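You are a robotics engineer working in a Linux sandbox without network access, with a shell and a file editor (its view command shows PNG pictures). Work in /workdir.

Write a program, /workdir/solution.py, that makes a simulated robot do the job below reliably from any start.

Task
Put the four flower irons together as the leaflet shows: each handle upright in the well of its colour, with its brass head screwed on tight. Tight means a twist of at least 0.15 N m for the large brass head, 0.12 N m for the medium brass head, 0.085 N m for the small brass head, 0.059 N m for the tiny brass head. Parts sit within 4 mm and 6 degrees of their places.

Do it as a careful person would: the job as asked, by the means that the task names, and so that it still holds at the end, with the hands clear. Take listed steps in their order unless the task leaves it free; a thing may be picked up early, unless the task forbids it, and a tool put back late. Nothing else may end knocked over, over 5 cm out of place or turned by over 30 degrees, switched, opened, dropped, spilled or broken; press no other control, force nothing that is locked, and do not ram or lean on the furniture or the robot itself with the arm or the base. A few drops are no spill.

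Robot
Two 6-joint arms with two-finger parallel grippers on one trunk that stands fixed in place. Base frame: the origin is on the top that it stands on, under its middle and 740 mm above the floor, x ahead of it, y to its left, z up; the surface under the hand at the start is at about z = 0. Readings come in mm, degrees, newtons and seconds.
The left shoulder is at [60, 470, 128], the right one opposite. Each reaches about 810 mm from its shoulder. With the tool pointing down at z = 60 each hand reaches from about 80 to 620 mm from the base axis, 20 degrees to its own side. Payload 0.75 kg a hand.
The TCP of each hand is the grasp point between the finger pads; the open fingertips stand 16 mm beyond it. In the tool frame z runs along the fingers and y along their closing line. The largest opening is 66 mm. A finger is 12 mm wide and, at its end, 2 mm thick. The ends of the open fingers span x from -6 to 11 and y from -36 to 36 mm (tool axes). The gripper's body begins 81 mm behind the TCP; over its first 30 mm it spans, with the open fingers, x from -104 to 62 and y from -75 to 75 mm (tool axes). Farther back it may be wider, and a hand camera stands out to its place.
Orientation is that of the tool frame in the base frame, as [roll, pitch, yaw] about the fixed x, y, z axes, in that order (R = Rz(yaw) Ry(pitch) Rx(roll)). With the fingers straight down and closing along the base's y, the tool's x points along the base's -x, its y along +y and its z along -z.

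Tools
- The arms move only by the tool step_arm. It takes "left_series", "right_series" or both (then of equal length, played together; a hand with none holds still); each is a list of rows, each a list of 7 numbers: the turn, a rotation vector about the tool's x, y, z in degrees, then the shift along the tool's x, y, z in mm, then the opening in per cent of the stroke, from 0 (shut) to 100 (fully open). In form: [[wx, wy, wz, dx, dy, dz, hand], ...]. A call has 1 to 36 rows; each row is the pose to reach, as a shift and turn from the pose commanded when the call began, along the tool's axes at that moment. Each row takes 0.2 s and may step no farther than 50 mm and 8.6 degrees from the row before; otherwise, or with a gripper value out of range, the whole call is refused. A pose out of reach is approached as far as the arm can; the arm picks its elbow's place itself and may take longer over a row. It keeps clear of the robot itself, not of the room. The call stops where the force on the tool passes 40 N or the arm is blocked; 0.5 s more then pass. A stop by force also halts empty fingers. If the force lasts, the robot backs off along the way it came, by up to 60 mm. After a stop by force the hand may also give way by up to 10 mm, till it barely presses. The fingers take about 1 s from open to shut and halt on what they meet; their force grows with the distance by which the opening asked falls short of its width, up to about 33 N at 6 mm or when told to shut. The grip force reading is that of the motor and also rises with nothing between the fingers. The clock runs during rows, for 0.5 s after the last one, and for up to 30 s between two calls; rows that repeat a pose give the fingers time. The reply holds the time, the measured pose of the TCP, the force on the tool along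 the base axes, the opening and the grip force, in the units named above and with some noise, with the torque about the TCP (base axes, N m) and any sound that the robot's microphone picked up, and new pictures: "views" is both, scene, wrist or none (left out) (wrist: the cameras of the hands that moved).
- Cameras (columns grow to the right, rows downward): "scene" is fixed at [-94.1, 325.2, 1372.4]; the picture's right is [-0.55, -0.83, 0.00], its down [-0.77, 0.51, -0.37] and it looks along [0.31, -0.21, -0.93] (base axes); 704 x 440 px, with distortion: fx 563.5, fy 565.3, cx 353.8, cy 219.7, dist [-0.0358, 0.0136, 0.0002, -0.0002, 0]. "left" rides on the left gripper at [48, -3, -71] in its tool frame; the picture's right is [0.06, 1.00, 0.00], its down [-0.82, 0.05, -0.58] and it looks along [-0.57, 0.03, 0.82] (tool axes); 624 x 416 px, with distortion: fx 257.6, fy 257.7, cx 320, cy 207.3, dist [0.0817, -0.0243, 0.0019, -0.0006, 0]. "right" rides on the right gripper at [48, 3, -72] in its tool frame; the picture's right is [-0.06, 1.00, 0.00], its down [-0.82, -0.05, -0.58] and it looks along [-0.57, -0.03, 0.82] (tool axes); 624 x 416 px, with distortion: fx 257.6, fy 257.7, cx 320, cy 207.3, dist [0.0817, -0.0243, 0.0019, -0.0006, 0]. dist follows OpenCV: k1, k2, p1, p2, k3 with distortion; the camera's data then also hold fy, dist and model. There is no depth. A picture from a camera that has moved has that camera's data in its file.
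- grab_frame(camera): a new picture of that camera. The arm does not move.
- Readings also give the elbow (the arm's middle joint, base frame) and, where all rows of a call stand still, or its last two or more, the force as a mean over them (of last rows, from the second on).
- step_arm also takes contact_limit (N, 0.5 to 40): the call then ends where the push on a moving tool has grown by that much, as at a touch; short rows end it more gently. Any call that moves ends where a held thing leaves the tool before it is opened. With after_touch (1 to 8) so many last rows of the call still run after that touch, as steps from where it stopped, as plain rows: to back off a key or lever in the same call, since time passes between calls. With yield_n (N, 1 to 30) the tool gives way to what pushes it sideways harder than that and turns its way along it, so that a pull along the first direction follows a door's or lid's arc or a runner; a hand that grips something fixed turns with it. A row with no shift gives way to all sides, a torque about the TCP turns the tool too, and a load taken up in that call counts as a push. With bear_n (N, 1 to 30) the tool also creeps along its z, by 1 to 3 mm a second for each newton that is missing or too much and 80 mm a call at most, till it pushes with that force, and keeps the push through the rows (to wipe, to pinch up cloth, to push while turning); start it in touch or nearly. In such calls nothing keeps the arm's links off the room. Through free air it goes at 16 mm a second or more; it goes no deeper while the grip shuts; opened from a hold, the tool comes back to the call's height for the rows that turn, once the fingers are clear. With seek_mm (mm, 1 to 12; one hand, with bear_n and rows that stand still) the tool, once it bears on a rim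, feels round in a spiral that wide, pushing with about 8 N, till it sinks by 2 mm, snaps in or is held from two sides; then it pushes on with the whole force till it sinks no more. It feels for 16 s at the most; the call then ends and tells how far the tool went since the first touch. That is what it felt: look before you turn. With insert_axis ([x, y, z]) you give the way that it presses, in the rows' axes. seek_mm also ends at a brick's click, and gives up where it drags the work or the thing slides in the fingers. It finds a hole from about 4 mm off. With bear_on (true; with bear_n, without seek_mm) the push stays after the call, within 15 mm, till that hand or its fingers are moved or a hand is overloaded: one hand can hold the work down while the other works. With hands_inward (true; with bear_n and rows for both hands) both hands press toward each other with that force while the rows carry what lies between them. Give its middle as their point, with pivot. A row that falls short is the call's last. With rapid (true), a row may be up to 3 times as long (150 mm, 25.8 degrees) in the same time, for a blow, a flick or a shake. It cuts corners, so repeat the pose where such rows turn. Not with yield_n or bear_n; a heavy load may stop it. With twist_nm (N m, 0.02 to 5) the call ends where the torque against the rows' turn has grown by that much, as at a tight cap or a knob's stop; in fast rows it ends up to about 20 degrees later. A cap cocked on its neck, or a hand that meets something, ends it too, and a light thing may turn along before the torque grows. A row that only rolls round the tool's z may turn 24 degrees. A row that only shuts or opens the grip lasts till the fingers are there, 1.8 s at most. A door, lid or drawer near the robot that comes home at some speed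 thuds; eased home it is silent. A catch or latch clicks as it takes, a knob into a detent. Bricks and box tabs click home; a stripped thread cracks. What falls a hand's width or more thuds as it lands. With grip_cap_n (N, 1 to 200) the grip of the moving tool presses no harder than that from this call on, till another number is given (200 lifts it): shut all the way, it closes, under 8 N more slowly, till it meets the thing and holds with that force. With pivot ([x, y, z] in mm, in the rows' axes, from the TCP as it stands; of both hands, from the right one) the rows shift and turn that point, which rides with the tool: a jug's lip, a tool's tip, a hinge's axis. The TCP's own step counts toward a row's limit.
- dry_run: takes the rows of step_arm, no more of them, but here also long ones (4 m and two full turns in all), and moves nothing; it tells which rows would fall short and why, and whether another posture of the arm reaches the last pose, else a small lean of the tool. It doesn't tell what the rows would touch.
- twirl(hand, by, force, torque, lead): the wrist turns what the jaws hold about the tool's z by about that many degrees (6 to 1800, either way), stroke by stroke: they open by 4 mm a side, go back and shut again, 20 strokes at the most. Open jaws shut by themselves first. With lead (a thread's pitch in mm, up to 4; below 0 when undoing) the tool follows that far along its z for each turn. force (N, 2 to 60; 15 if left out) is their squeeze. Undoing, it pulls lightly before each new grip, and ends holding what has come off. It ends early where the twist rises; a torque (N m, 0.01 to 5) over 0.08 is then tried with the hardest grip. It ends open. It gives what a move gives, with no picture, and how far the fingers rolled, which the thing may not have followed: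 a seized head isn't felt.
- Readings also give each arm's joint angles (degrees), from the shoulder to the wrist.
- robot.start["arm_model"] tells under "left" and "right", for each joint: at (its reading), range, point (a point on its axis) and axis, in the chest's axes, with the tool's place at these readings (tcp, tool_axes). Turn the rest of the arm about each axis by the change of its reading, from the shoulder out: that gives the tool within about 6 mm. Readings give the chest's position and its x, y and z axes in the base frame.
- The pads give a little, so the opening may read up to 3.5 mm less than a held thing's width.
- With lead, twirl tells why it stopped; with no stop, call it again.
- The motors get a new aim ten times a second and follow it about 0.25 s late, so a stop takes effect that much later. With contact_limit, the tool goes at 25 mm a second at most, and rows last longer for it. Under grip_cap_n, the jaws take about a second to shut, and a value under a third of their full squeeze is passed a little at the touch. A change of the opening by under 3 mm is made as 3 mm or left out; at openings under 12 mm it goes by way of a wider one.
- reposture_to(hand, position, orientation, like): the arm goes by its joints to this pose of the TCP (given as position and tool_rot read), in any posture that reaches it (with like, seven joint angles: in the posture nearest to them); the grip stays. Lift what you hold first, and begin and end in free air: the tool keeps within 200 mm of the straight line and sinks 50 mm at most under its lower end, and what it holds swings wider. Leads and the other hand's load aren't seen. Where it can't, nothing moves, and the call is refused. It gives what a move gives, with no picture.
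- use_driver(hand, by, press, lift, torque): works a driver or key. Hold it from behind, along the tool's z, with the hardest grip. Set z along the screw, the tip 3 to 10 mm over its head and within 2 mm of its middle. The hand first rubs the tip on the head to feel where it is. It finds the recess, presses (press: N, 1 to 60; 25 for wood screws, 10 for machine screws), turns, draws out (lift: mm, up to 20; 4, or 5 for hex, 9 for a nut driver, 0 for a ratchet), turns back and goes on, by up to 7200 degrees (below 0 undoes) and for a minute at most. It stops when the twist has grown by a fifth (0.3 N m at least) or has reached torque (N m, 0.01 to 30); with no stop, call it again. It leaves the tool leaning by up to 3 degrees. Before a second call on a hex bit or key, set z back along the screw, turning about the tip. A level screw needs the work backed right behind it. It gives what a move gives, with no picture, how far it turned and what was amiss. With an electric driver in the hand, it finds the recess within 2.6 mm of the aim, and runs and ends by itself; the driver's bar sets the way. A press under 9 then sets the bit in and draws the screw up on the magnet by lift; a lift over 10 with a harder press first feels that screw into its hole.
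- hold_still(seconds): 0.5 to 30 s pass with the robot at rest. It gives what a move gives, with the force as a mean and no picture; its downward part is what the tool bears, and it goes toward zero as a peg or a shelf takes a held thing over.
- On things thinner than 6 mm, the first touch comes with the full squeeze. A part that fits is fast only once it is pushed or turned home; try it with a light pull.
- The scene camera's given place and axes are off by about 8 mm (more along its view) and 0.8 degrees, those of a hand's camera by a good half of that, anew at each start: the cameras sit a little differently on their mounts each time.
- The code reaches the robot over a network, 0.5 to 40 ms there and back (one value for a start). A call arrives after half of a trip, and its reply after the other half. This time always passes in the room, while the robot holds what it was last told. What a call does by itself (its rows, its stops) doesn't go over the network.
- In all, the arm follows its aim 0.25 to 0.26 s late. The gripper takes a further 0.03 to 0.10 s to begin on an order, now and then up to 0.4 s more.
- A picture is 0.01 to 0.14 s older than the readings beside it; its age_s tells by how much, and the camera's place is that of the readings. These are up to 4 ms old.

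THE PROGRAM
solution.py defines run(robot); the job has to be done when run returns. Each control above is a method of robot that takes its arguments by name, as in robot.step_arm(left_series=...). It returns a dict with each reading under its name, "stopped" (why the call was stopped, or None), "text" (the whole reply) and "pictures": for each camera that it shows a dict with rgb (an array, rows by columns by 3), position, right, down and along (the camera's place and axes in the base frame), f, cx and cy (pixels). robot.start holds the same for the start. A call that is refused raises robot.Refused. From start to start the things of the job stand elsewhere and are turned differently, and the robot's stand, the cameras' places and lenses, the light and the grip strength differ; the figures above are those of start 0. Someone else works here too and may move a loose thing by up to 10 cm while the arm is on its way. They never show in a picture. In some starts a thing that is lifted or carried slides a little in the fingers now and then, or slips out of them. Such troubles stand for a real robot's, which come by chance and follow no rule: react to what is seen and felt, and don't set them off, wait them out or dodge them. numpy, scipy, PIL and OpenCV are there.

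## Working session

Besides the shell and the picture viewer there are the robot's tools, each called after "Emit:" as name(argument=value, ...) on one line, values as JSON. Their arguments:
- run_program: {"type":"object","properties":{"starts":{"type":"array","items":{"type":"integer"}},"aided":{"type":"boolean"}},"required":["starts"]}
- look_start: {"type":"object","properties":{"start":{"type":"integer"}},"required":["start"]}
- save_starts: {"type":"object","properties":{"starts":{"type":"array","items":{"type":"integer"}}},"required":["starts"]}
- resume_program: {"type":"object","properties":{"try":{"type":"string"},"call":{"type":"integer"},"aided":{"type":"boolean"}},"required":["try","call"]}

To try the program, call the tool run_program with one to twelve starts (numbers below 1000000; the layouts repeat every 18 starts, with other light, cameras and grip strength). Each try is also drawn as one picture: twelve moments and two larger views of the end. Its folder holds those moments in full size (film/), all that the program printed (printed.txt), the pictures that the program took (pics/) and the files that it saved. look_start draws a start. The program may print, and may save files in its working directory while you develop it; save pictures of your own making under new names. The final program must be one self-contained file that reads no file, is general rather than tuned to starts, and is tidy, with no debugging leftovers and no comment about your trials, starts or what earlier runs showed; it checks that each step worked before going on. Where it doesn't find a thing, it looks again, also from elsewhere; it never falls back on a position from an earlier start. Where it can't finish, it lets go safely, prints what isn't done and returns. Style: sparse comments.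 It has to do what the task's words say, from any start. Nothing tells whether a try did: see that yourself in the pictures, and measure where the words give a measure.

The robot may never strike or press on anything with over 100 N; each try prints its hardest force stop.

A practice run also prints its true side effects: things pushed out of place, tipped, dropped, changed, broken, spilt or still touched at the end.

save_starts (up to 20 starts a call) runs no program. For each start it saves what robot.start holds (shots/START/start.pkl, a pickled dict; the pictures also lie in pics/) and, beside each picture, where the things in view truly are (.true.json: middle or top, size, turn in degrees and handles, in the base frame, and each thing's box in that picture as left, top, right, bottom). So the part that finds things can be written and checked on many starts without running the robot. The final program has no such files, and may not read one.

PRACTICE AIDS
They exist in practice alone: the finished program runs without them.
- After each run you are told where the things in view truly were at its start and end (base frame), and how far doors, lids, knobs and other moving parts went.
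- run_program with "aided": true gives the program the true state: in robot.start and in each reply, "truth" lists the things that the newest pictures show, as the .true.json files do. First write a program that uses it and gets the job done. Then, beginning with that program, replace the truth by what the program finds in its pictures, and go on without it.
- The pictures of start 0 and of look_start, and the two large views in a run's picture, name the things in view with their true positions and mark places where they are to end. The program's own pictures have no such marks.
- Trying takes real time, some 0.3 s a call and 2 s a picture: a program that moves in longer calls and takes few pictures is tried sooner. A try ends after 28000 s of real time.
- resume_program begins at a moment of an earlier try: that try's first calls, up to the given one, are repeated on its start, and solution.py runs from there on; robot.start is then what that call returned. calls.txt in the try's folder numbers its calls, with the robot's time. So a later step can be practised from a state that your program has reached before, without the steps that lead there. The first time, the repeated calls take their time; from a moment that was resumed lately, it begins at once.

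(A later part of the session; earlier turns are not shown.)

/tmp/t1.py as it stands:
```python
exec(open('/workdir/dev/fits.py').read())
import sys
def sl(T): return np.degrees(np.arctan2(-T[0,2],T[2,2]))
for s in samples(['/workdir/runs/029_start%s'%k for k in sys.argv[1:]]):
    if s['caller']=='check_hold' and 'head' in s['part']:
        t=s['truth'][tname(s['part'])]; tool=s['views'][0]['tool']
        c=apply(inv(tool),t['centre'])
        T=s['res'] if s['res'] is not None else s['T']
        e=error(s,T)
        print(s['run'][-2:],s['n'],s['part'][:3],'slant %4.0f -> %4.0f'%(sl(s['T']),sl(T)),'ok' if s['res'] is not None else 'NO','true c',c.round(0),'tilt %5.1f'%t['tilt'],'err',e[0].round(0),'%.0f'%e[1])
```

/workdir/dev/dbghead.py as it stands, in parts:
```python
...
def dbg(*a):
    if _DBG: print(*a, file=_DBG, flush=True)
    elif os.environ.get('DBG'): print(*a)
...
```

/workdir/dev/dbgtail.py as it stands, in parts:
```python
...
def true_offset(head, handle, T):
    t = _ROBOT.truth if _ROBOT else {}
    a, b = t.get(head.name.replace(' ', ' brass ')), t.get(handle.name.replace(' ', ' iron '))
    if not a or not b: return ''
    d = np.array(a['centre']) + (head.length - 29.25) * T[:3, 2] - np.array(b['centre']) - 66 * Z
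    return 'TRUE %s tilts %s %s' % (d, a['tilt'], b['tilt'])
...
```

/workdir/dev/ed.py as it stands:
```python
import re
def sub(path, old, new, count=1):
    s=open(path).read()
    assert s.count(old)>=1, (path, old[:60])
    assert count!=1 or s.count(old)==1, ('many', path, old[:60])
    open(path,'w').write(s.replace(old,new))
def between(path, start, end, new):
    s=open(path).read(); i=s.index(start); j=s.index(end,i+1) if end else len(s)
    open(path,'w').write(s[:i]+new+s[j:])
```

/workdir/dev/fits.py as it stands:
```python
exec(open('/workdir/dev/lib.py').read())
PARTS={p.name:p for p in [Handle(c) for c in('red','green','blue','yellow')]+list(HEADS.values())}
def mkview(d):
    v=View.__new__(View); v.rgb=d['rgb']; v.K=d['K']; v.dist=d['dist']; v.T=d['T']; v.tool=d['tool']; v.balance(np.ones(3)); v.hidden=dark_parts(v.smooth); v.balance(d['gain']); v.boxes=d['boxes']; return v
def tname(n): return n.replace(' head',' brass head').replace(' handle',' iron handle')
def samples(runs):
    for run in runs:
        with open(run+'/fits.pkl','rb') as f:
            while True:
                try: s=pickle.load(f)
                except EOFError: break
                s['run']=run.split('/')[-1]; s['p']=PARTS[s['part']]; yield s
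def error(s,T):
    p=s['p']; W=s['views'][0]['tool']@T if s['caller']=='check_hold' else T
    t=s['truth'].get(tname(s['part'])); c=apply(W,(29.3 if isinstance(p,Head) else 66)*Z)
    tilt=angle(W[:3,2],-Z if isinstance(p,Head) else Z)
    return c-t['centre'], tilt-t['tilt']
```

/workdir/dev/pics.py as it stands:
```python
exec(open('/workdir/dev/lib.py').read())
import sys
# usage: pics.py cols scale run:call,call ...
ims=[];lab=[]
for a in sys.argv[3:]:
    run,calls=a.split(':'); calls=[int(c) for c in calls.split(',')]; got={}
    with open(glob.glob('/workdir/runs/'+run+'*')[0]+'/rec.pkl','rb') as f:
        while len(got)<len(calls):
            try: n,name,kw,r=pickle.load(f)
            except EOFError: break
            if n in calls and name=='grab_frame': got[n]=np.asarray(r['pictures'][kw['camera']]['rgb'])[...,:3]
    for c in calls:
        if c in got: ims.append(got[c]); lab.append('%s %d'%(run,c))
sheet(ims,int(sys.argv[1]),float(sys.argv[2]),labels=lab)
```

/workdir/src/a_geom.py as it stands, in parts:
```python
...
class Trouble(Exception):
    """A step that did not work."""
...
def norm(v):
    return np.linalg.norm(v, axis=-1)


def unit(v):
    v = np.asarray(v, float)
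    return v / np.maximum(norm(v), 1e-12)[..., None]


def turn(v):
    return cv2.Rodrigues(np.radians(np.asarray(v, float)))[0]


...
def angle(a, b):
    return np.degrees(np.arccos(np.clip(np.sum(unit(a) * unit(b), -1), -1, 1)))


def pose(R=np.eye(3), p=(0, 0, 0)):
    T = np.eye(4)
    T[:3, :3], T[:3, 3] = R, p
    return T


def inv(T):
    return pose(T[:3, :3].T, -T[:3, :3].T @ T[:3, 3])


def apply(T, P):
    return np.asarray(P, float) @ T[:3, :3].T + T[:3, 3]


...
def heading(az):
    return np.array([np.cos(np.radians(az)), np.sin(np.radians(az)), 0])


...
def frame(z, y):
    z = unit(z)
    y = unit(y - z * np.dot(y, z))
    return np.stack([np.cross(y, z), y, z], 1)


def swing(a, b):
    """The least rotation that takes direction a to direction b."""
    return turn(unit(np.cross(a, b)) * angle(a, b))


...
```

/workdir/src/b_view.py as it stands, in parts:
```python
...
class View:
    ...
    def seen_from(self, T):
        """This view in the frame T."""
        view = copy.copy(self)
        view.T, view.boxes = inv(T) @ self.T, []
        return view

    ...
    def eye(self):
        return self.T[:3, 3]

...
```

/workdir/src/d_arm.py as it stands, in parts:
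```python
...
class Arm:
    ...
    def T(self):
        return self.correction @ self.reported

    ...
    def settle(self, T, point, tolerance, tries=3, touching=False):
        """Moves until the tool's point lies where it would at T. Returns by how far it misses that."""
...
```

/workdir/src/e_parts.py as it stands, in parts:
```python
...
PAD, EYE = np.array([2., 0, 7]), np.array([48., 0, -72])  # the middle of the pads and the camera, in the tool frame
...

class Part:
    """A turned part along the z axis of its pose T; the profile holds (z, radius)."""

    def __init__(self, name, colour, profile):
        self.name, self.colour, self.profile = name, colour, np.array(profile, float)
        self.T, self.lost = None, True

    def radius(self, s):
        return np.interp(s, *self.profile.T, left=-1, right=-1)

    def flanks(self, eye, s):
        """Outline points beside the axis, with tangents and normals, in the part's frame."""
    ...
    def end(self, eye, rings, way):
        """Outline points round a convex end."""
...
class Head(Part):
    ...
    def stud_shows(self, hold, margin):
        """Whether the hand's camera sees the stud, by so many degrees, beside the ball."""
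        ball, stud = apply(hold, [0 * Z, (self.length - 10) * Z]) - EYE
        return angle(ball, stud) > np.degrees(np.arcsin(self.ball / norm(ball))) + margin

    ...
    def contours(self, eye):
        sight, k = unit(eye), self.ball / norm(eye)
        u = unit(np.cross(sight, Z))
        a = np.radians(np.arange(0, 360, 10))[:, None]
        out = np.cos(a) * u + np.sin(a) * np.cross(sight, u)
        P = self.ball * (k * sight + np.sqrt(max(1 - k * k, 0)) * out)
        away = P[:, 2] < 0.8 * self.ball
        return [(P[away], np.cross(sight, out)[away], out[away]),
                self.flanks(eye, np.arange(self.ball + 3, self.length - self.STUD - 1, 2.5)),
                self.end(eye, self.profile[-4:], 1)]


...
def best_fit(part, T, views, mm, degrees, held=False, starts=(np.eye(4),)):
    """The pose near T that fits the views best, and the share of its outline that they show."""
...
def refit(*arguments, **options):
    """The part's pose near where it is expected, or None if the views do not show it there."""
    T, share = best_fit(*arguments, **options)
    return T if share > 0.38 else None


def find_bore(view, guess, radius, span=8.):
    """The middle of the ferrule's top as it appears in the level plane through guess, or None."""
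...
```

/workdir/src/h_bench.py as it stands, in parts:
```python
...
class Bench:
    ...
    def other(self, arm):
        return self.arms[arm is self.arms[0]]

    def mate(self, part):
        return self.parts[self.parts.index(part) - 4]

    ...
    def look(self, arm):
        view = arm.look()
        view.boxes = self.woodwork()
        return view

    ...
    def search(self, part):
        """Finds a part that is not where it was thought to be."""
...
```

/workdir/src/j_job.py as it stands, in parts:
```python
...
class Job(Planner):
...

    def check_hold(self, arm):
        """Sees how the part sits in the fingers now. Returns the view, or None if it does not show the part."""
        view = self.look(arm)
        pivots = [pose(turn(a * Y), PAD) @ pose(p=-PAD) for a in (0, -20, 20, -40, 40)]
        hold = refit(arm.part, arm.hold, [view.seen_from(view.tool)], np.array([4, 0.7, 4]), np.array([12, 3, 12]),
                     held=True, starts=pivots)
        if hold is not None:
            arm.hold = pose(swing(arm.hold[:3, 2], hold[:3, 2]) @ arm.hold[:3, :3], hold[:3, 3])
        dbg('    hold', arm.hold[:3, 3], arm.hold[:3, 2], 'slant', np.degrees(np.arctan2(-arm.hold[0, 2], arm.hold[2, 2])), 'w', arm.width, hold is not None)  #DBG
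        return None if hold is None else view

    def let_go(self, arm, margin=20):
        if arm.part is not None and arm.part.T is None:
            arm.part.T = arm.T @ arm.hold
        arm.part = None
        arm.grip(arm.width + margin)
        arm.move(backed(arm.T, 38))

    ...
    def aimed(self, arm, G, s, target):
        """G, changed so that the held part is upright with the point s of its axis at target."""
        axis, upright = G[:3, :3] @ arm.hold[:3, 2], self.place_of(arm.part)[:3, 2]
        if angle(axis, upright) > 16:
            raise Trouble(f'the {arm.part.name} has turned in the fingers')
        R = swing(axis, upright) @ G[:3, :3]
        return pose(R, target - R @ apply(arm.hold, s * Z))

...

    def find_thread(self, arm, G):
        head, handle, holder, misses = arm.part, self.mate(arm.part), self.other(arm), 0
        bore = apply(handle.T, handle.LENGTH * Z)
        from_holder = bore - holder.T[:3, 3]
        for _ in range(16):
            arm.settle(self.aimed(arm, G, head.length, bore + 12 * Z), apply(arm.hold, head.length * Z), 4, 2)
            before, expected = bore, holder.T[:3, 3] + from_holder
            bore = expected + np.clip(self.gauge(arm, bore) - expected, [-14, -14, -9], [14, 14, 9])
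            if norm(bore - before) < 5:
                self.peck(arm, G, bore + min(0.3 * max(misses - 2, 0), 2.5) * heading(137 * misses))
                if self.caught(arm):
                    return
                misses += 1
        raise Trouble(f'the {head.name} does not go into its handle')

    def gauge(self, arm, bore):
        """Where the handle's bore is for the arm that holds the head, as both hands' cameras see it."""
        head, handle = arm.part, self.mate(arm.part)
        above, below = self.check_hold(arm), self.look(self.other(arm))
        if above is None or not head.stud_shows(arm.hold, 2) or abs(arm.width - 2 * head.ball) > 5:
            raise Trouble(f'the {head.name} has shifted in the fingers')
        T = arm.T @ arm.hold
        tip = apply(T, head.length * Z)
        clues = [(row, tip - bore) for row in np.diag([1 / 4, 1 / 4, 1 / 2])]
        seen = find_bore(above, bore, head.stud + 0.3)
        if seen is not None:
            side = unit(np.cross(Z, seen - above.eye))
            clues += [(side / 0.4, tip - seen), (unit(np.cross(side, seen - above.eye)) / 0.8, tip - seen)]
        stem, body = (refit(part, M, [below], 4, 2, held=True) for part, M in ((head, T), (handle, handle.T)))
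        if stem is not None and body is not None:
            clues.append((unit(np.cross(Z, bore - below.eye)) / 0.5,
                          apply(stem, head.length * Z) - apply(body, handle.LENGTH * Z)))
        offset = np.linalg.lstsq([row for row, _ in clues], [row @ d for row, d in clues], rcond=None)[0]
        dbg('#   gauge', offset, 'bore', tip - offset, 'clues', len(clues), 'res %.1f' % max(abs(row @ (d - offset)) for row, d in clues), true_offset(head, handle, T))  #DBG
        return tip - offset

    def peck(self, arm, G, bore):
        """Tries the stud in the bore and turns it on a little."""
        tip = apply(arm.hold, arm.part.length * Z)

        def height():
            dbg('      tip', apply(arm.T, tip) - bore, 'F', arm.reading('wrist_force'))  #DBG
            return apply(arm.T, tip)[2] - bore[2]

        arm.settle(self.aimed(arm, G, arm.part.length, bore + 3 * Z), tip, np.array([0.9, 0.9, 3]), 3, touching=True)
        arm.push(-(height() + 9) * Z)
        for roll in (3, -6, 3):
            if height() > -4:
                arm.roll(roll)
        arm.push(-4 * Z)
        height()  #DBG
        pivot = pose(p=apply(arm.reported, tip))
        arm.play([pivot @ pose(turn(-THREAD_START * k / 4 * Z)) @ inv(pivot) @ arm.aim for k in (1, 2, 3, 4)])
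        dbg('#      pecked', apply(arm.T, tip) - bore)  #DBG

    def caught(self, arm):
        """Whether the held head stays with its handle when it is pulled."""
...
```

```bash
cd /workdir; export OMP_NUM_THREADS=1; cat > /tmp/t2.py <<'E'
exec(open('/workdir/dev/fits.py').read())
import sys
def sl(T): return np.degrees(np.arctan2(-T[0,2],T[2,2]))
def pivots(angles): return [pose(turn(a * Y), PAD) @ pose(p=-PAD) for a in angles]
def plane(view,T): return unit(np.cross(T[:3,2],T[:3,3]-view.eye))
last=None; prev=None
for s in samples(['/workdir/runs/029_start%s'%k for k in sys.argv[1:]]):
    if 'head' not in s['part']: continue
    p=s['p']
    if s['caller']=='check_hold':
        if prev is None or not np.allclose(prev,s['T'][:3,2:],atol=1e-6): hold=s['T']; print()
        prev=(s['res'] if s['res'] is not None else s['T'])[:3,2:]
        v=mkview(s['views'][0]); tool=v.tool; own=s
        M,share=best_fit(p,hold,[v],np.array([4,.7,4]),np.array([.1,3,.1]),held=True)
        if share>.38: hold=M
        e=error(s,hold); t=s['truth'][tname(s['part'])]
        print(s['run'][-2:],s['n'],s['part'][:3],'slant %4.0f'%sl(hold),'share %.2f'%share,'tilt %5.1f'%t['tilt'],'err',e[0].round(0),'%.0f'%e[1])
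    elif s['caller'] in('gauge','<genexpr>') and s['held']:
        w=mkview(s['views'][0]); w.T=inv(tool)@w.T; w.boxes=[]
        M,share=best_fit(p,hold,[w],4,12,held=True,starts=pivots((0,-12,12,-24,24)))
        n1,n2=plane(v,hold),plane(w,M)
        if share>.38:
            axis=unit(np.linalg.lstsq(np.r_[[n1/.5,n2/.7],np.eye(3)/8],np.r_[0,0,hold[:3,2]/8],rcond=None)[0])
            d=angle(axis,hold[:3,2]); hold=pose(swing(hold[:3,2],axis)@hold[:3,:3],hold[:3,3])
        e=error(own,hold)
        print('        witness share %.2f cross %3.0f change %4.1f'%(share,angle(n1,n2),d),'slant %4.0f'%sl(hold),'err',e[0].round(0),'%.0f'%e[1])
E
python3 /tmp/t2.py 20 24 > /tmp/o1.txt & python3 /tmp/t2.py 19 21 25 26 > /tmp/o2.txt; wait; cat /tmp/o1.txt
```

```text
20 95 lar slant   80 share 0.86 tilt  78.0 err [ 6.  1. -2.] 0
20 103 lar slant   80 share 0.77 tilt   1.0 err [ 5.  1. -1.] 0
20 105 lar slant   80 share 0.70 tilt   1.0 err [ 5.  1. -0.] -0
        witness share 0.80 cross  90 change  0.3 slant   80 err [ 5.  0. -0.] 0

20 242 med slant   72 share 0.91 tilt  82.0 err [ 8.  2. -2.] -0
20 251 med slant   72 share 0.59 tilt   1.0 err [ 6.  0. -1.] 0
20 253 med slant   72 share 0.57 tilt  13.0 err [ 6.  0. -1.] 0
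20 256 med slant   72 share 0.70 tilt  15.0 err [ 6.  1. -2.] -0
        witness share 0.94 cross 118 change  0.2 slant   72 err [ 6.  1. -2.] -0
20 259 med slant   72 share 0.62 tilt   9.0 err [ 6. -0. -0.] 0
        witness share 0.90 cross 102 change  0.1 slant   72 err [ 6. -0. -0.] 0
20 268 med slant   72 share 0.46 tilt   7.0 err [ 8. -2. -1.] 5
        witness share 0.73 cross 101 change  4.5 slant   67 err [ 7.  1. -1.] 1
20 271 med slant   67 share 0.56 tilt   1.0 err [ 7.  0. -1.] -1

20 294 med slant   72 share 0.95 tilt  82.0 err [ 8. -1. -3.] -0
20 302 med slant   72 share 0.56 tilt   1.0 err [ 6. -0. -1.] -0
20 304 med slant   72 share 0.59 tilt  12.0 err [ 6. -0. -1.] 0
20 307 med slant   72 share 0.64 tilt  12.0 err [ 6.  1. -2.] 0
        witness share 0.94 cross 114 change  0.0 slant   72 err [ 6.  1. -2.] 0
20 321 med slant   72 share 0.54 tilt   0.0 err [ 6.  1. -1.] 0
        witness share 0.94 cross  95 change  0.4 slant   73 err [ 6.  1. -1.] 1
20 324 med slant   73 share 0.57 tilt  14.0 err [ 6.  1. -2.] 1
        witness share 0.83 cross 108 change  0.2 slant   73 err [ 6.  1. -2.] 1
20 337 med slant   73 share 0.73 tilt  22.0 err [ 4.  3. -3.] -6
        witness share 0.85 cross 115 change  6.2 slant   79 err [ 6.  0. -2.] 0

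20 359 med slant   80 share 0.96 tilt  81.0 err [ 8.  2. -2.] 0
20 367 med slant   80 share 0.70 tilt   1.0 err [ 6. -0. -1.] 0
20 369 med slant   80 share 0.77 tilt  10.0 err [ 6.  1. -1.] -0
20 372 med slant   80 share 0.73 tilt   6.0 err [ 5.  1. -2.] 0
        witness share 0.97 cross 124 change  0.3 slant   80 err [ 5.  1. -2.] 1
20 375 med slant   80 share 0.66 tilt   8.0 err [ 5.  1. -2.] -0
        witness share 0.71 cross 119 change  0.3 slant   80 err [ 5.  1. -2.] 0
20 388 med slant   80 share 0.77 tilt  16.0 err [ 4.  4. -2.] -8
        witness share 0.83 cross 125 change  8.2 slant   89 err [ 6.  1. -1.] -0
20 401 med slant   89 share 0.80 tilt  17.0 err [ 4.  3. -2.] -6
        witness share 0.83 cross 126 change  7.3 slant   96 err [ 6. -0. -1.] 1

20 423 med slant   80 share 0.89 tilt  82.0 err [ 8. -1. -2.] -1
20 431 med slant   80 share 0.78 tilt   1.0 err [ 6. -0. -1.] -0
20 434 med slant   80 share 0.65 tilt   7.0 err [ 5.  0. -2.] -1
        witness share 1.00 cross 123 change  1.5 slant   81 err [ 6. -0. -2.] 1
20 437 med slant   81 share 0.59 tilt   7.0 err [ 6. -1. -1.] 1
        witness share 1.00 cross 118 change  0.6 slant   81 err [ 6. -1. -1.] 0
20 450 med slant   81 share 0.78 tilt  20.0 err [ 2.  3. -2.] -10
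        witness share 0.93 cross 130 change 11.9 slant   92 err [ 7. -0. -1.] 1
20 454 med slant   92 share 0.67 tilt   1.0 err [ 4.  1. -2.] 1
        witness share 0.92 cross 117 change  0.5 slant   92 err [ 4.  2. -2.] 1

20 593 sma slant  -80 share 0.53 tilt  84.0 err [ 6. -0. -1.] -0

20 609 sma slant   80 share 0.94 tilt  84.0 err [ 8. -1. -2.] -1
20 617 sma slant   80 share 0.75 tilt   1.0 err [ 7.  0. -1.] 0
20 619 sma slant   80 share 0.76 tilt   1.0 err [ 6.  1. -1.] -0
        witness share 1.00 cross 110 change  0.3 slant   80 err [ 6.  1. -1.] -0
20 623 sma slant   80 share 0.61 tilt   9.0 err [ 6.  1. -1.] -0
        witness share 0.98 cross 116 change  0.4 slant   81 err [ 6.  1. -1.] 0
20 636 sma slant   81 share 0.48 tilt   8.0 err [ 8. -2. -1.] 5
        witness share 0.76 cross 114 change  4.5 slant   76 err [ 7.  0. -1.] 1

20 659 sma slant   80 share 0.93 tilt  84.0 err [ 8.  2. -3.] -1
20 668 sma slant   80 share 0.78 tilt   0.0 err [ 6.  1. -1.] 1
20 670 sma slant   80 share 0.87 tilt   7.0 err [ 6.  1. -1.] -0
20 673 sma slant   80 share 0.76 tilt   0.0 err [ 5.  1. -2.] 0
        witness share 1.00 cross 113 change  0.6 slant   80 err [ 6.  1. -2.] 0
20 676 sma slant   80 share 0.89 tilt   9.0 err [ 6.  0. -2.] 0
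        witness share 0.76 cross 116 change  0.2 slant   81 err [ 6.  0. -2.] 0
20 679 sma slant   81 share 0.81 tilt   0.0 err [ 5.  1. -2.] 1
        witness share 1.00 cross 109 change  0.2 slant   80 err [ 5.  1. -2.] 0

20 813 tin slant  -12 share 0.73 tilt   2.0 err [ 8.  0. -2.] -1
20 820 tin slant  -12 share 0.64 tilt   1.0 err [ 7. -1. -1.] 2
20 822 tin slant  -12 share 0.51 tilt  11.0 err [ 8.  1. -5.] 1
20 824 tin slant  -12 share 0.60 tilt  47.0 err [ 7.  1. -2.] 2

20 856 tin slant   80 share 0.96 tilt  85.0 err [ 8.  1. -1.] -0
20 865 tin slant   80 share 0.75 tilt   1.0 err [ 7. -0. -0.] 1
20 867 tin slant   80 share 0.87 tilt   0.0 err [ 7.  0. -1.] 1
        witness share 0.82 cross 113 change  0.9 slant   81 err [ 7. -0. -1.] 1

24 72 sma slant   80 share 0.71 tilt  84.0 err [-11.   1.  -3.] 0

24 112 lar slant   80 share 0.91 tilt  79.0 err [-7. -2. -2.] -0
24 119 lar slant   80 share 0.86 tilt   2.0 err [-10.  -1.  -2.] -0
24 122 lar slant   80 share 0.77 tilt   1.0 err [-10.  -1.  -2.] -0
        witness share 0.71 cross 100 change  0.0 slant   80 err [-10.  -1.  -2.] -0
24 126 lar slant   80 share 0.72 tilt   7.0 err [-9.  0. -2.] -0
        witness share 0.73 cross 105 change  0.6 slant   80 err [-9. -0. -1.] 0
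24 139 lar slant   80 share 0.61 tilt   5.0 err [-9. -2. -1.] 3
        witness share 0.66 cross 101 change  2.6 slant   78 err [-10.  -1.  -2.] 0
24 143 lar slant   78 share 0.64 tilt   0.0 err [-10.  -1.  -1.] 1
        witness share 0.60 cross  98 change  0.2 slant   78 err [-10.  -1.  -1.] 1
24 157 lar slant   78 share 0.70 tilt   2.0 err [-9. -1. -1.] -1
        witness share 0.68 cross 101 change  1.6 slant   79 err [-9. -1. -1.] 1
24 171 lar slant   79 share 0.72 tilt   5.0 err [-10.   1.  -2.] -4
        witness share 0.62 cross 106 change  3.8 slant   83 err [-9. -0. -2.] -0
24 184 lar slant   83 share 0.72 tilt   2.0 err [-10.  -0.  -1.] -2
        witness share 0.61 cross 100 change  1.4 slant   84 err [-9. -1. -1.] -0

24 321 med slant   95 share 0.89 tilt  83.0 err [-9.  0. -3.] -2
24 329 med slant   95 share 0.71 tilt   5.0 err [-9. -1. -2.] -4
24 332 med slant   95 share 0.76 tilt   0.0 err [-7. -1. -2.] 4
        witness share 0.95 cross 121 change  3.3 slant   92 err [-9. -0. -2.] 0

24 462 sma slant   80 share 0.94 tilt  84.0 err [-11.  -0.  -1.] -0
24 470 sma slant   80 share 0.81 tilt   0.0 err [-8. -1. -2.] 0
24 472 sma slant   80 share 0.90 tilt   0.0 err [-8. -1. -2.] 1
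        witness share 0.80 cross 103 change  0.8 slant   79 err [-7. -1. -2.] 0

24 642 tin slant   65 share 0.60 tilt   1.0 err [-7. -1. -2.] -0
24 650 tin slant   65 share 0.40 tilt  24.0 err [-6. -3.  0.] 5
24 652 tin slant   65 share 0.39 tilt  38.0 err [-5. -2. -1.] 5
24 654 tin slant   65 share 0.57 tilt  38.0 err [ -6.  -4. -17.] 5

24 686 tin slant   80 share 0.85 tilt  83.0 err [-7. -3. -4.] 2
24 693 tin slant   80 share 0.75 tilt   0.0 err [-10.   2.  -5.] 2
24 695 tin slant   80 share 0.72 tilt   0.0 err [-10.   2.  -6.] 2
        witness share 0.70 cross 112 change  2.0 slant   78 err [-11.   3.  -6.] 0
```

```bash
cd /workdir; awk '{ e=$NF; if (e<0) e=-e; if (NF>0 && (e>=3 || $0 ~ /share 0\.[0-4]/)) print; }' /tmp/o2.txt | head -90; grep -c witness /tmp/o2.txt
```

```text
19 478 sma slant   80 share 0.64 tilt   4.0 err [-4.  6. -4.] -3
19 480 sma slant   80 share 0.46 tilt   6.0 err [-3.  7. -7.] 4
19 482 sma slant   80 share 0.59 tilt  12.0 err [-2.  6. -6.] 3
19 636 tin slant   65 share 0.49 tilt   0.0 err [-0.  3.  0.] 2
21 279 med slant   72 share 0.54 tilt   4.0 err [ 4. -0. -2.] -3
21 282 med slant   72 share 0.49 tilt   3.0 err [ 4.  0. -2.] -1
21 329 med slant   65 share 0.48 tilt   2.0 err [ 4.  1. -3.] -0
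21 842 tin slant   80 share 0.61 tilt  21.0 err [ 4.  2. -1.] -4
21 855 tin slant   82 share 0.75 tilt  30.0 err [ 4.  7. -4.] -11
21 889 tin slant   80 share 0.46 tilt  10.0 err [  5.  10. -12.] -8
21 891 tin slant   80 share 0.49 tilt   3.0 err [  6.   9. -14.] 3
21 893 tin slant   80 share 0.46 tilt   1.0 err [ 5. -1. -2.] 7
21 942 tin slant   73 share 0.45 tilt  21.0 err [ 6.  1. -3.] 0
21 958 tin slant   72 share 0.52 tilt  24.0 err [ 5.  4. -5.] -4
21 968 tin slant   76 share 0.58 tilt  25.0 err [ 4.  4. -7.] -3
21 1036 tin slant   81 share 0.46 tilt  21.0 err [ 4.  3. -5.] 1
21 1046 tin slant   81 share 0.49 tilt  18.0 err [ 5.  4. -4.] 0
21 1059 tin slant   82 share 0.60 tilt  22.0 err [ 5.  3. -3.] -3
25 131 lar slant   79 share 0.78 tilt  17.0 err [ 4.  4. -1.] -10
25 449 sma slant   73 share 0.80 tilt  17.0 err [ 5.  4. -3.] -8
26 119 lar slant   80 share 0.81 tilt   5.0 err [-2.  2. -0.] -5
26 290 med slant   80 share 0.78 tilt   5.0 err [-2.  2. -0.] -3
26 648 sma slant   79 share 0.70 tilt  15.0 err [-2.  2. -1.] -5
26 661 sma slant   84 share 0.76 tilt  21.0 err [-3.  4. -2.] -7
26 715 sma slant   80 share 0.67 tilt  22.0 err [-1.  4. -2.] -6
26 741 sma slant   87 share 0.49 tilt  15.0 err [-1.  1. -0.] 0
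26 793 sma slant   87 share 0.40 tilt  21.0 err [-1.  2. -3.] 2
26 802 sma slant   85 share 0.46 tilt  22.0 err [-1.  0. -1.] 0
26 829 sma slant   84 share 0.48 tilt  18.0 err [-1.  0. -0.] -0
26 907 sma slant   79 share 0.70 tilt  21.0 err [-2.  3. -1.] -8
26 927 sma slant   87 share 0.74 tilt   9.0 err [-1.  2. -1.] -3
26 940 sma slant   89 share 0.73 tilt  13.0 err [-2.  2. -1.] -5
26 1019 sma slant   84 share 0.65 tilt  14.0 err [-1.  2. -1.] -3
26 1305 tin slant  -13 share 0.53 tilt  20.0 err [-1.  3. -2.] -3
26 1316 tin slant  -17 share 0.55 tilt  20.0 err [-1.  3. -2.] -4
26 1324 tin slant  -21 share 0.64 tilt  22.0 err [-1.  2. -1.] -4
26 1334 tin slant  -24 share 0.62 tilt  22.0 err [-2.  2.  0.] -4
132
```

```bash
cd /workdir; grep -A3 -B3 '^19 478' /tmp/o2.txt; grep -A8 -B4 '^21 889' /tmp/o2.txt; python3 /tmp/t1.py 19 21 | grep '^19 4[78]\|^21 8[89]'; grep witness /tmp/o2.txt /tmp/o1.txt | awk '{print $4}' | sort -n | head -5;  grep witness /tmp/o2.txt /tmp/o1.txt | awk '{print $6}' | sort -n | sed -n '1,5p;$p'; python3 dev/pics.py 2 1 029_start19:478,482 029_start21:889,893
```

```text
        witness share 0.68 cross 108 change  0.6 slant   73 err [-1.  3. -0.] 1

19 469 sma slant   80 share 0.90 tilt  83.0 err [-1.  2. -2.] -0
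19 478 sma slant   80 share 0.64 tilt   4.0 err [-4.  6. -4.] -3
19 480 sma slant   80 share 0.46 tilt   6.0 err [-3.  7. -7.] 4
19 482 sma slant   80 share 0.59 tilt  12.0 err [-2.  6. -6.] 3
        witness share 0.77 cross 119 change  4.0 slant   76 err [-3.  8. -6.] -1
21 855 tin slant   82 share 0.75 tilt  30.0 err [ 4.  7. -4.] -11
        witness share 0.81 cross 129 change 10.2 slant   92 err [ 5.  2. -2.] -1

21 880 tin slant   80 share 0.88 tilt  85.0 err [ 6.  1. -2.] -0
21 889 tin slant   80 share 0.46 tilt  10.0 err [  5.  10. -12.] -8
21 891 tin slant   80 share 0.49 tilt   3.0 err [  6.   9. -14.] 3
21 893 tin slant   80 share 0.46 tilt   1.0 err [ 5. -1. -2.] 7
        witness share 0.65 cross 101 change  8.2 slant   72 err [ 6.  3. -2.] -1
21 897 tin slant   72 share 0.53 tilt  11.0 err [ 4.  3. -4.] 1
        witness share 0.72 cross 105 change  0.9 slant   71 err [ 4.  4. -4.] 0

21 924 tin slant   72 share 0.83 tilt  86.0 err [ 9. -1. -2.] -1
21 932 tin slant   72 share 0.63 tilt   9.0 err [5. 0. 1.] -1
19 478 sma slant   81 ->   70 ok true c [-27.   0.  11.] tilt   4.0 err [-4.  5.  1.] 6
19 480 sma slant   70 ->   64 ok true c [-26.   0.  11.] tilt   6.0 err [-4.  8. -0.] 0
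19 482 sma slant   64 ->   67 ok true c [-27.   0.  12.] tilt  12.0 err [-3.  7. -1.] -10
19 485 sma slant   67 ->   65 ok true c [-27.  -0.  11.] tilt  10.0 err [-3.  8. -1.] -8
21 880 tin slant   80 ->   82 ok true c [-27.   7.  19.] tilt  85.0 err [ 6.  2. -2.] 1
21 889 tin slant   82 ->   74 ok true c [-23.  -5.  22.] tilt  10.0 err [ 5.  7. -6.] -2
21 891 tin slant   74 ->   72 ok true c [-24.  -4.  21.] tilt   3.0 err [  6.   8. -10.] -1
21 893 tin slant   72 ->   60 ok true c [-24.  -4.  21.] tilt   1.0 err [ 6.  8. -1.] 11
21 897 tin slant   60 ->   58 ok true c [-24.  -4.  21.] tilt  11.0 err [ 6.  8. -1.] -9
0.56
0.59
0.60
0.61
0.62
83
90
95
95
96
154
```

View /tmp/a.png

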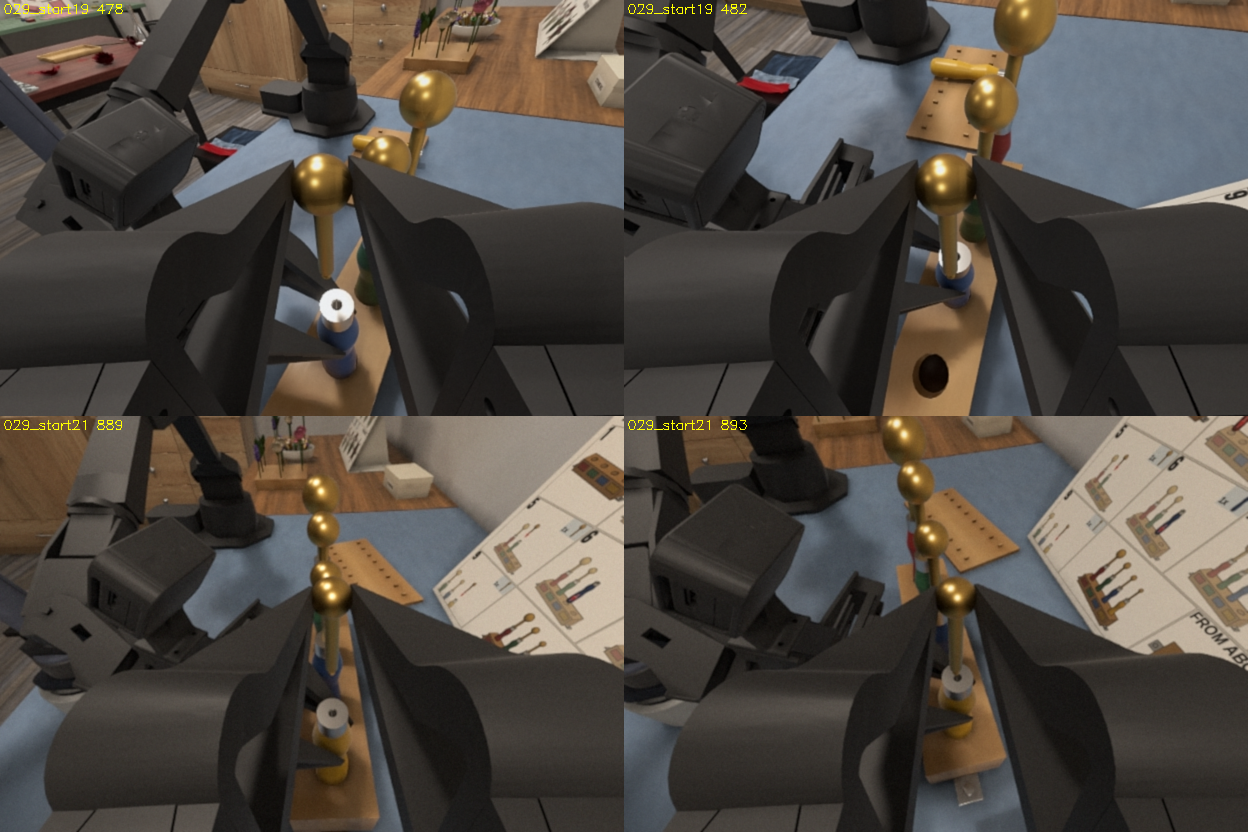

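```bash
cd /workdir; export OMP_NUM_THREADS=1; grep -n 'contours\|outline\|\.end(' src/*.py; python3 - <<'E'
import sys; sys.path.insert(0,'dev')
from ed import *
sub('src/e_parts.py',""",
                self.flanks(eye, np.arange(self.ball + 3, self.length - self.STUD - 1, 2.5)),
                self.end(eye, self.profile[-4:], 1)]""",""",
                self.flanks(eye, np.arange(self.ball + 3, self.length - self.STUD - 1, 2.5))]""")
sub('/tmp/t2.py',"np.array([4,.7,4])","np.array([2,.7,1])")
E
python3 /tmp/t2.py 20 24 21 > /tmp/o1.txt & python3 /tmp/t2.py 19 25 26 > /tmp/o2.txt; wait; cat > /tmp/st.py <<'E'
import re,numpy as np,collections
D=collections.defaultdict(list); run=None
for l in open('/tmp/o1.txt').readlines()+open('/tmp/o2.txt').readlines():
    if not l.strip(): continue
    if 'witness' not in l: run=l[:2]; last=l
    e=np.array(re.search(r'\[(.*)\]',l).group(1).split(),float); D[run].append((e,l,last))
for run,L in D.items():
    m=np.median([e for e,l,_ in L if 'witness' in l],0)
    W=np.array([e-m for e,l,_ in L if 'witness' in l]); print(run,len(W),'rms',np.sqrt((W**2).mean(0)).round(1))
    for e,l,last in L:
        sh=float(re.search(r'share (\S+)',l).group(1))
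        if sh<.45 or np.linalg.norm(e-m)>5 and 'witness' in l or 'witness' in l and abs(float(l.split()[-1]))>2: print('   ',last[:7],l.strip())
E
python3 /tmp/st.py
```

```text
src/e_parts.py:41:    def outline(self, eye):
src/e_parts.py:42:        P, tangent, outward = (np.concatenate(a) for a in zip(*self.contours(eye)))
src/e_parts.py:73:    def contours(self, eye):
src/e_parts.py:75:        return [self.flanks(eye, np.arange(9, 116, 3.)), self.end(eye, self.profile[:3], -1),
src/e_parts.py:125:    def contours(self, eye):
src/e_parts.py:134:                self.end(eye, self.profile[-4:], 1)]
src/e_parts.py:140:    P, tangent, outward = part.outline(camera[:3, 3])
src/e_parts.py:163:    """Fits the part's pose to its outline; returns the pose, the points that agree and their share."""
src/e_parts.py:193:    """The pose near T that fits the views best, and the share of its outline that they show."""
20 23 rms [0.6 0.8 0.8]
24 10 rms [0.9 0.6 0.7]
    24 652  24 652 tin slant   65 share 0.42 tilt  38.0 err [-5. -2. -0.] 5
    24 654  24 654 tin slant   65 share 0.42 tilt  38.0 err [-5. -2.  0.] 5
21 38 rms [1.4 0.7 0.9]
    21 889  21 889 tin slant   80 share 0.41 tilt  10.0 err [ 5. -2. -2.] -8
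    21 891  21 891 tin slant   80 share 0.34 tilt   3.0 err [ 3. -2. -1.] 3
19 7 rms [0.7 0.5 0.5]
25 11 rms [0.4 0.7 1. ]
26 76 rms [0.6 0.6 0.7]
```

```bash
cd /workdir; export OMP_NUM_THREADS=1; python3 - <<'E'
import sys; sys.path.insert(0,'dev')
from ed import *
between('src/j_job.py','    def check_hold(self, arm):','    def let_go(','''    def check_hold(self, arm):
        """Sees how the part sits in the fingers now. Returns the view, or None if it does not show the part."""
        part, view = arm.part, self.look(arm)
        if part in self.heads and arm.width > 1.5 * part.ball:
            # From behind its ball, a head's slant cannot be told.
            mm, degrees, starts = [2, 0.7, 1], [0.1, 3, 0.1], pivots(0)
        else:
            mm, degrees, starts = [4, 0.7, 4], [12, 3, 12], pivots(0, -20, 20, -40, 40)
        hold, share = best_fit(part, arm.hold, [view.seen_from(view.tool)], mm, degrees, True, starts)
        dbg('    hold', hold[:3, 3], hold[:3, 2], 'slant', np.degrees(np.arctan2(-hold[0, 2], hold[2, 2])), 'w', arm.width, share)  #DBG
        if share > 0.3:
            arm.hold = pose(swing(arm.hold[:3, 2], hold[:3, 2]) @ arm.hold[:3, :3], hold[:3, 3])
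            return view

''')
between('src/j_job.py','    def find_thread(self, arm, G):','    def peck(','''    def find_thread(self, arm, G):
        head, handle, holder, misses = arm.part, self.mate(arm.part), self.other(arm), 0
        bore = apply(handle.T, handle.LENGTH * Z)
        from_holder = bore - holder.T[:3, 3]
        for attempt in range(16):
            arm.settle(self.aimed(arm, G, head.length, bore + 12 * Z), apply(arm.hold, head.length * Z), 4, 2)
            before, expected = bore, holder.T[:3, 3] + from_holder
            bore = expected + np.clip(self.gauge(arm, bore) - expected, [-14, -14, -9], [14, 14, 9])
            if norm(bore - before) < 5 and angle((arm.T @ arm.hold)[:3, 2], -Z) < 4 + attempt / 2:
                self.peck(arm, G, bore + min(0.3 * max(misses - 2, 0), 2.5) * heading(137 * misses))
                if self.caught(arm):
                    return
                misses += 1
        raise Trouble(f'the {head.name} does not go into its handle')

    def gauge(self, arm, bore):
        """Where the handle's bore is for the arm that holds the head, as both hands' cameras see it."""
        head, handle = arm.part, self.mate(arm.part)
        above, below = self.check_hold(arm), self.look(self.other(arm))
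        T = arm.T @ arm.hold
        stem = refit(head, T, [below], 4, 12, True, [arm.T @ P @ inv(arm.T) for P in pivots(0, -12, 12, -24, 24)])
        if above is not None and stem is not None:
            planes = np.array([unit(np.cross(M[:3, 2], M[:3, 3] - view.eye)) for M, view in ((T, above), (stem, below))])
            T[:3, :3] = swing(T[:3, 2], np.linalg.solve(200 * planes.T @ planes + np.eye(3), T[:3, 2])) @ T[:3, :3]
            arm.hold = inv(arm.T) @ T
        if above is None or not head.stud_shows(arm.hold, 0) or abs(arm.width - 2 * head.ball) > 5:
            raise Trouble(f'the {head.name} has shifted in the fingers')
        tip = apply(T, head.length * Z)
        clues = [(row, tip - bore) for row in np.diag([1 / 4, 1 / 4, 1 / 2])]
        seen = find_bore(above, bore, head.stud + 0.3)
        if seen is not None:
            side = unit(np.cross(Z, seen - above.eye))
            clues += [(side / 0.4, tip - seen), (unit(np.cross(side, seen - above.eye)), tip - seen)]
        body = refit(handle, handle.T, [below], 4, 2, True)
        if stem is not None and body is not None:
            clues.append((unit(np.cross(Z, bore - below.eye)) / 0.5,
                          apply(stem, head.length * Z) - apply(body, handle.LENGTH * Z)))
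        offset = np.linalg.lstsq([row for row, _ in clues], [row @ d for row, d in clues], rcond=None)[0]
        dbg('#   gauge', offset, 'bore', tip - offset, 'clues', len(clues), 'res %.1f' % max(abs(row @ (d - offset)) for row, d in clues), 'tilt %.1f' % angle(T[:3, 2], -Z), true_offset(head, handle, T))  #DBG
        return tip - offset

''')
sub('src/e_parts.py','''class Part:
    """A turned''','''def pivots(*degrees):
    """Turns of a held part about the line between the pads, in the tool frame."""
    return [pose(turn(a * Y), PAD) @ pose(p=-PAD) for a in degrees]


class Part:
    """A turned''')
E
grep -n 'TROUBLE' runs/029_start21/dbg.txt | cut -c1-200; n=$(grep -n 'TROUBLE the right arm stopped' runs/029_start21/dbg.txt | head -1 | cut -d: -f1); sed -n "$((n-22)),$((n+14))p" runs/029_start21/dbg.txt | grep -v refit | cut -c1-220
```

```text
689:# TROUBLE the medium head has shifted in the fingers 
793:# TROUBLE the medium head has shifted in the fingers 
1051:# TROUBLE the blue handle has slipped out of the fingers 
1135:# TROUBLE the blue handle has slipped out of the fingers 
1586:# TROUBLE the tiny head sits badly in the fingers 
1751:# TROUBLE the tiny head has turned in the fingers 
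1933:# TROUBLE the tiny head has turned in the fingers 
2049:# TROUBLE the tiny head has turned in the fingers 
2058:# TROUBLE the tiny head has slipped out of the fingers 
2605:# TROUBLE the tiny head does not go into its handle 
2618:# TROUBLE the right arm stopped in row 1 (right hand): the force on the tool passed its limit at 50 N (the readings are from after the stop) 
2624:# TROUBLE the left arm stopped in row 6 (left hand): the force on the tool passed its limit at 45 N (the readings are from after the stop) 
2709:# TROUBLE the tiny head has turned in the fingers 
    hold [2.89 0.9  9.05] [-0.95  0.05  0.31] slant 71.7892486356728 w 14.1 True
   [call 1083 picture {'camera': 'left'}]
      bore [-8. -8.] 0.32
#   gauge [11.4  -2.16 20.97] bore [ 286.49 -118.99  124.66] clues 6 res 4.8 TRUE [10.45  0.17  3.32] tilts 18 1
# TROUBLE the tiny head does not go into its handle 
   right 3 rows at [ 296.35 -128.86  228.46] lag [ -2.71   1.14 -10.8 ] F [ 0.   0.5 -4.1] w 14.1 28.9 t 1524.4  
#      rise 15.3 F [ 0.   0.5 -4.1]
#      rise 15.3 F [ 0.   0.5 -4.1]
   left 3 rows at [ 282.31 -128.33  112.34] lag [ 5.58  1.09 -6.91] F [1.1 0.1 1.1] w 44.0 0.1 t 1525.8  {'grip_cap_n': 200}
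   left 3 rows at [ 244.12 -118.08  118.93] lag [  2.71  -1.   -17.61] F [-0.1 -8.6 -1.5] w 44.0 0.1 t 1526.9  
# lay down tiny head [ 151.06 -275.41   18.47]
   right 31 rows at [ 152.91 -274.23   92.78] lag [-0.06  0.47  2.83] F [0.6 0.3 2. ] w 14.1 29.0 t 1534.1  
   right 4 rows at [ 150.21 -274.03   34.37] lag [-0.14  2.99  3.63] F [1.9 0.1 1.4] w 14.1 29.3 t 1535.4  
   right 2 rows at [ 150.29 -275.78   18.5 ] lag [-2.25  3.87  3.29] F [-0.7  0.8  2.7] w 14.1 29.2 t 1536.3  
     settle [-0.77 -0.38  0.03]
   right 3 rows at [ 150.76 -275.06   17.94] lag [-1.65  4.57  6.69] F [-5.8 -5.8 24.3] w 14.4 28.6 t 1537.5  
   right 3 rows at [ 153.08 -278.74   18.45] lag [0.45 0.77 7.19] F [-0.2  0.1 -0.5] w 24.1 0.1 t 1538.2 stopped in row 1 (right hand): the force on the tool passed its limit at 50 N (the readings are from after the stop
# TROUBLE the right arm stopped in row 1 (right hand): the force on the tool passed its limit at 50 N (the readings are from after the stop) 
   left 3 rows at [ 243.87 -116.59  119.86] lag [-0.1  0.4  0.2] F [ 0.2  2.9 -0.4] w 62.2 0.2 t 1539.5  {'grip_cap_n': 200}
   left 4 rows at [ 208.65 -104.44  139.78] lag [ 1.93 -2.96 -7.69] F [ 0.2 -8.2 -2.8] w 62.2 0.2 t 1540.9  
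   right 3 rows at [ 154.77 -282.19   18.59] lag [ 1.5 -3.5  0.2] F [ 1.7 -6.9 11.4] w 38.9 0.1 t 1542.2  {'grip_cap_n': 200}
   right 3 rows at [ 146.23 -287.79   52.13] lag [-1.47 -3.6  -5.35] F [ 0.5  1.  -3.9] w 40.3 0.0 t 1543.3  
   left 17 rows at [272.23 -26.95 186.01] lag [  85.08 -420.96 -117.18] F [-1.  -4.1 -1.4] w 62.5 1.0 t 1544.9 stopped in row 6 (left hand): the force on the tool passed its limit at 45 N (the readings are from after the
# TROUBLE the left arm stopped in row 6 (left hand): the force on the tool passed its limit at 45 N (the readings are from after the stop) 
   left 3 rows at [273.8  -28.79 184.06] lag [ 1.7 -1.8 -1.9] F [-2.6  6.1  0.2] w 65.9 0.1 t 1546.0  {'grip_cap_n': 200}
   left 3 rows at [244.37 -23.62 194.64] lag [  7.79  -3.68 -11.15] F [ 0.7 -7.  -1.6] w 65.9 0.0 t 1547.2  
   right 3 rows at [ 146.27 -287.58   53.02] lag [-0.1 -0.1  0.1] F [ 0.4 -0.9  0. ] w 58.5 0.1 t 1548.9  {'grip_cap_n': 200}
   right 3 rows at [ 140.29 -292.26   90.36] lag [ 0.62 -4.38 -5.43] F [ 0.1 -0.4 -3. ] w 58.5 0.0 t 1550.0  
   left 16 rows at [188.31 398.16 297.83] lag [-2.07  0.86 -6.2 ] F [ 1.7 -2.   2.8] w 65.9 0.0 t 1553.7  
   right 7 rows at [ 200.65 -399.    300.07] lag [ 2.41  1.31 -5.07] F [-1.1  0.6 -3.2] w 58.5 0.0 t 1555.7  
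=== checkpoint step call 1102
# pick tiny head right cost 1.2 axis [-0.98  0.    0.17] tool z [ 0.07  0.04 -1.  ] 38.0
```

```bash
cd /workdir; cat src/f_room.py; sed -n '1094,1100p' runs/029_start21/calls.txt | cut -c1-300
```

```text
# ----------------------------------------------------- obstacles and paths

def finger_points():
    """Points on one shut finger, from its sections: z, least and greatest x, thickness."""
    sections = np.array([(-75, -25, 28, 24), (-42, -25, 28, 23), (-20, -16, 17, 15), (0, -8, 11, 8), (16, -2, 8, 2)])
    points = []
    for z in (16, 8, 0, -10, -20, -31, -42, -53, -64):
        low, high, thick = (np.interp(z, sections[:, 0], sections[:, k]) for k in (1, 2, 3))
        points += [(x, y, z, 0) for x in np.linspace(low, high, 2 + (z < 0)) for y in (0.11 * (16 - z), thick)]
    return np.array(points)


FINGER = finger_points()
HAND_BODY = np.array([(x, y, -88, 21) for x in (-25, -4, 17) for y in np.linspace(-62, 62, 6)] + [
    (-15, 0, -118, 38), (-60, 0, -117, 32), (-90, 0, -117, 38), (48, 0, -84, 24), (30, 0, -105, 24),
    (0, 0, -160, 44), (0, 0, -200, 50)])
FIXTURES = np.concatenate(
    [chain([0, 0, 0], [0, 0, 30], 55), chain([0, 0, 60], [0, 0, 100], 42), chain([0, 0, 90], [-170, 0, 590], 28)]
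    + [chain(shoulder(s) * [1, 1, 0.2], shoulder(s) + 15 * Z, 74) for s in (-1, 1)]
    + [[(*(shoulder(s) * [1, 1, 0] + 90 * heading(a)), 26) for a in range(0, 360, 20)] for s in (-1, 1)])
TRAVEL = np.array([18., 95.])  # clearance on the way: from the things, and from the table
JOINT_LEVER = np.array([9., 9., 8., 4., 4., 2.])
EASY_LOW, EASY_HIGH = np.array([-60, -70, 29, -166, 14, -168]), np.array([135, 66, 170, 168, 123.5, 168])


def hand_spheres(opening, load=()):
    finger = FINGER + [0, opening / 2, 0, 0]
    return np.concatenate([finger, finger * [1, -1, 1, 1], HAND_BODY, np.reshape(load, (-1, 4))])


def arm_spheres(sign, q, hand):
    elbow, wrist, T = links(sign, q)
    upper = np.linspace(shoulder(sign), elbow, 7)[4:6]
    return np.concatenate([carried(T, hand), np.c_[np.r_[upper, np.linspace(elbow, wrist, 8)[:7]],
                                                   [45, 48, 66, 48, 42, 42, 46, 54, 54]]])


def reach(sign, T):
    """Joint angles for a pose that is well within reach, else None."""
    q = inverse(sign, T)
    return q if q is not None and (q > EASY_LOW).all() and (q < EASY_HIGH).all() else None


def strain(q):
    """From 0 in the middle of the joints' ranges to 1 at the end of one."""
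    return ramp(np.minimum(q - EASY_LOW, EASY_HIGH - q).min(), 20, 0) ** 2


def sphere_gaps(A, B):
    """Each sphere of A's distance from the nearest one of B."""
    square = np.sum(A[:, :3] ** 2, 1)[:, None] + np.sum(B[:, :3] ** 2, 1) - 2 * A[:, :3] @ B[:, :3].T
    return (np.sqrt(np.maximum(square, 0)) - B[:, 3]).min(1) - A[:, 3]


def upright_box(T, size):
    """A box that stands on the table: its middle's pose and its size."""
    return shifted(T, size[2] / 2 * Z), size


class Room:
    """The boxes and spheres that one arm has to keep clear of."""

    def __init__(self, sign, hand, boxes, spheres):
        self.sign, self.hand, self.spheres = sign, hand, spheres
        self.boxes = np.array([inv(T) for T, _ in boxes])
        self.half = np.array([size for _, size in boxes], float)[:, None] / 2

    def gaps(self, S):
        d = abs(S[:, :3] @ self.boxes[:, :3, :3].transpose(0, 2, 1) + self.boxes[:, None, :3, 3]) - self.half
        to_boxes = (norm(np.maximum(d, 0)) + np.minimum(d.max(-1), 0)).min(0)
        return np.minimum(to_boxes - S[:, 3], sphere_gaps(S, self.spheres))

    def clearance(self, q):
        """The arm's least distance from the things, and from the table."""
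        S = arm_spheres(self.sign, q, self.hand)
        return np.array([self.gaps(S).min(), (S[:, 2] - S[:, 3]).min()])

    def passable(self, a, b, need):
        length, t = abs(b - a) @ JOINT_LEVER + 1e-6, 0
        while t < 1:
            spare = (self.clearance(a + t * (b - a)) - need).min()
            if spare < 0:
                return False
            t += (spare + 8) / length
        return True

    def route(self, start, goal):
        """Joint angles on a short free way, found on a road map that grows until one is there."""
        nodes, rng = [start, goal], np.random.default_rng(0)
        for q in (start, goal):
            T = forward(self.sign, q)
            nodes += [reach(self.sign, shifted(backed(T, back), up * Z))
                      for up, back in ((0, 40), (50, 0), (50, 50), (0, 100), (120, 0), (200, 30))]
        nodes[2:] = [q for q in nodes[2:] if q is not None and (self.clearance(q) > TRAVEL).all()]
        needs = [np.minimum(TRAVEL, self.clearance(q) - 2) for q in (start, goal)]
        known = {}
        for _ in range(12):
            Q = np.array(nodes)
            while True:
                cost = norm((Q[:, None] - Q) * JOINT_LEVER) + 30
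                cost[:2, 2:] *= 1 + cost[:2, 2:] / 3000
                for (i, j), free in known.items():
                    cost[i, j] *= free
                before = dijkstra(np.triu(cost, 1), directed=False, indices=1, return_predecessors=True)[1]
                if before[0] < 0:
                    break
                way = [0]
                while way[-1] != 1:
                    way.append(before[way[-1]])
                for i, j in map(sorted, zip(way, way[1:])):
                    if (i, j) not in known:
                        need = np.min([TRAVEL] + [needs[k] for k in (i, j) if k < 2], 0)
                        known[i, j] = self.passable(Q[i], Q[j], need)
                    if not known[i, j]:
                        break
                else:
                    return np.concatenate([np.linspace(Q[i], Q[j], int(abs(Q[i] - Q[j]).max() / 2) + 2)[1:]
                                           for i, j in zip(way, way[1:])])
            tried = start + rng.random((40, 1)) * (goal - start) + rng.normal(size=(40, 6)) * [20, 18, 18, 35, 25, 50]
            nodes += [q for q in np.clip(tried, EASY_LOW, EASY_HIGH) if (self.clearance(q) > TRAVEL + 5).all()][:8]
        raise Trouble('no free way')
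1094 1542.2 s step_arm
1095 1543.3 s step_arm
1096 1544.9 s step_arm
1097 1546.0 s step_arm
1098 1547.2 s step_arm
1099 1548.9 s step_arm
1100 1550.0 s step_arm
```

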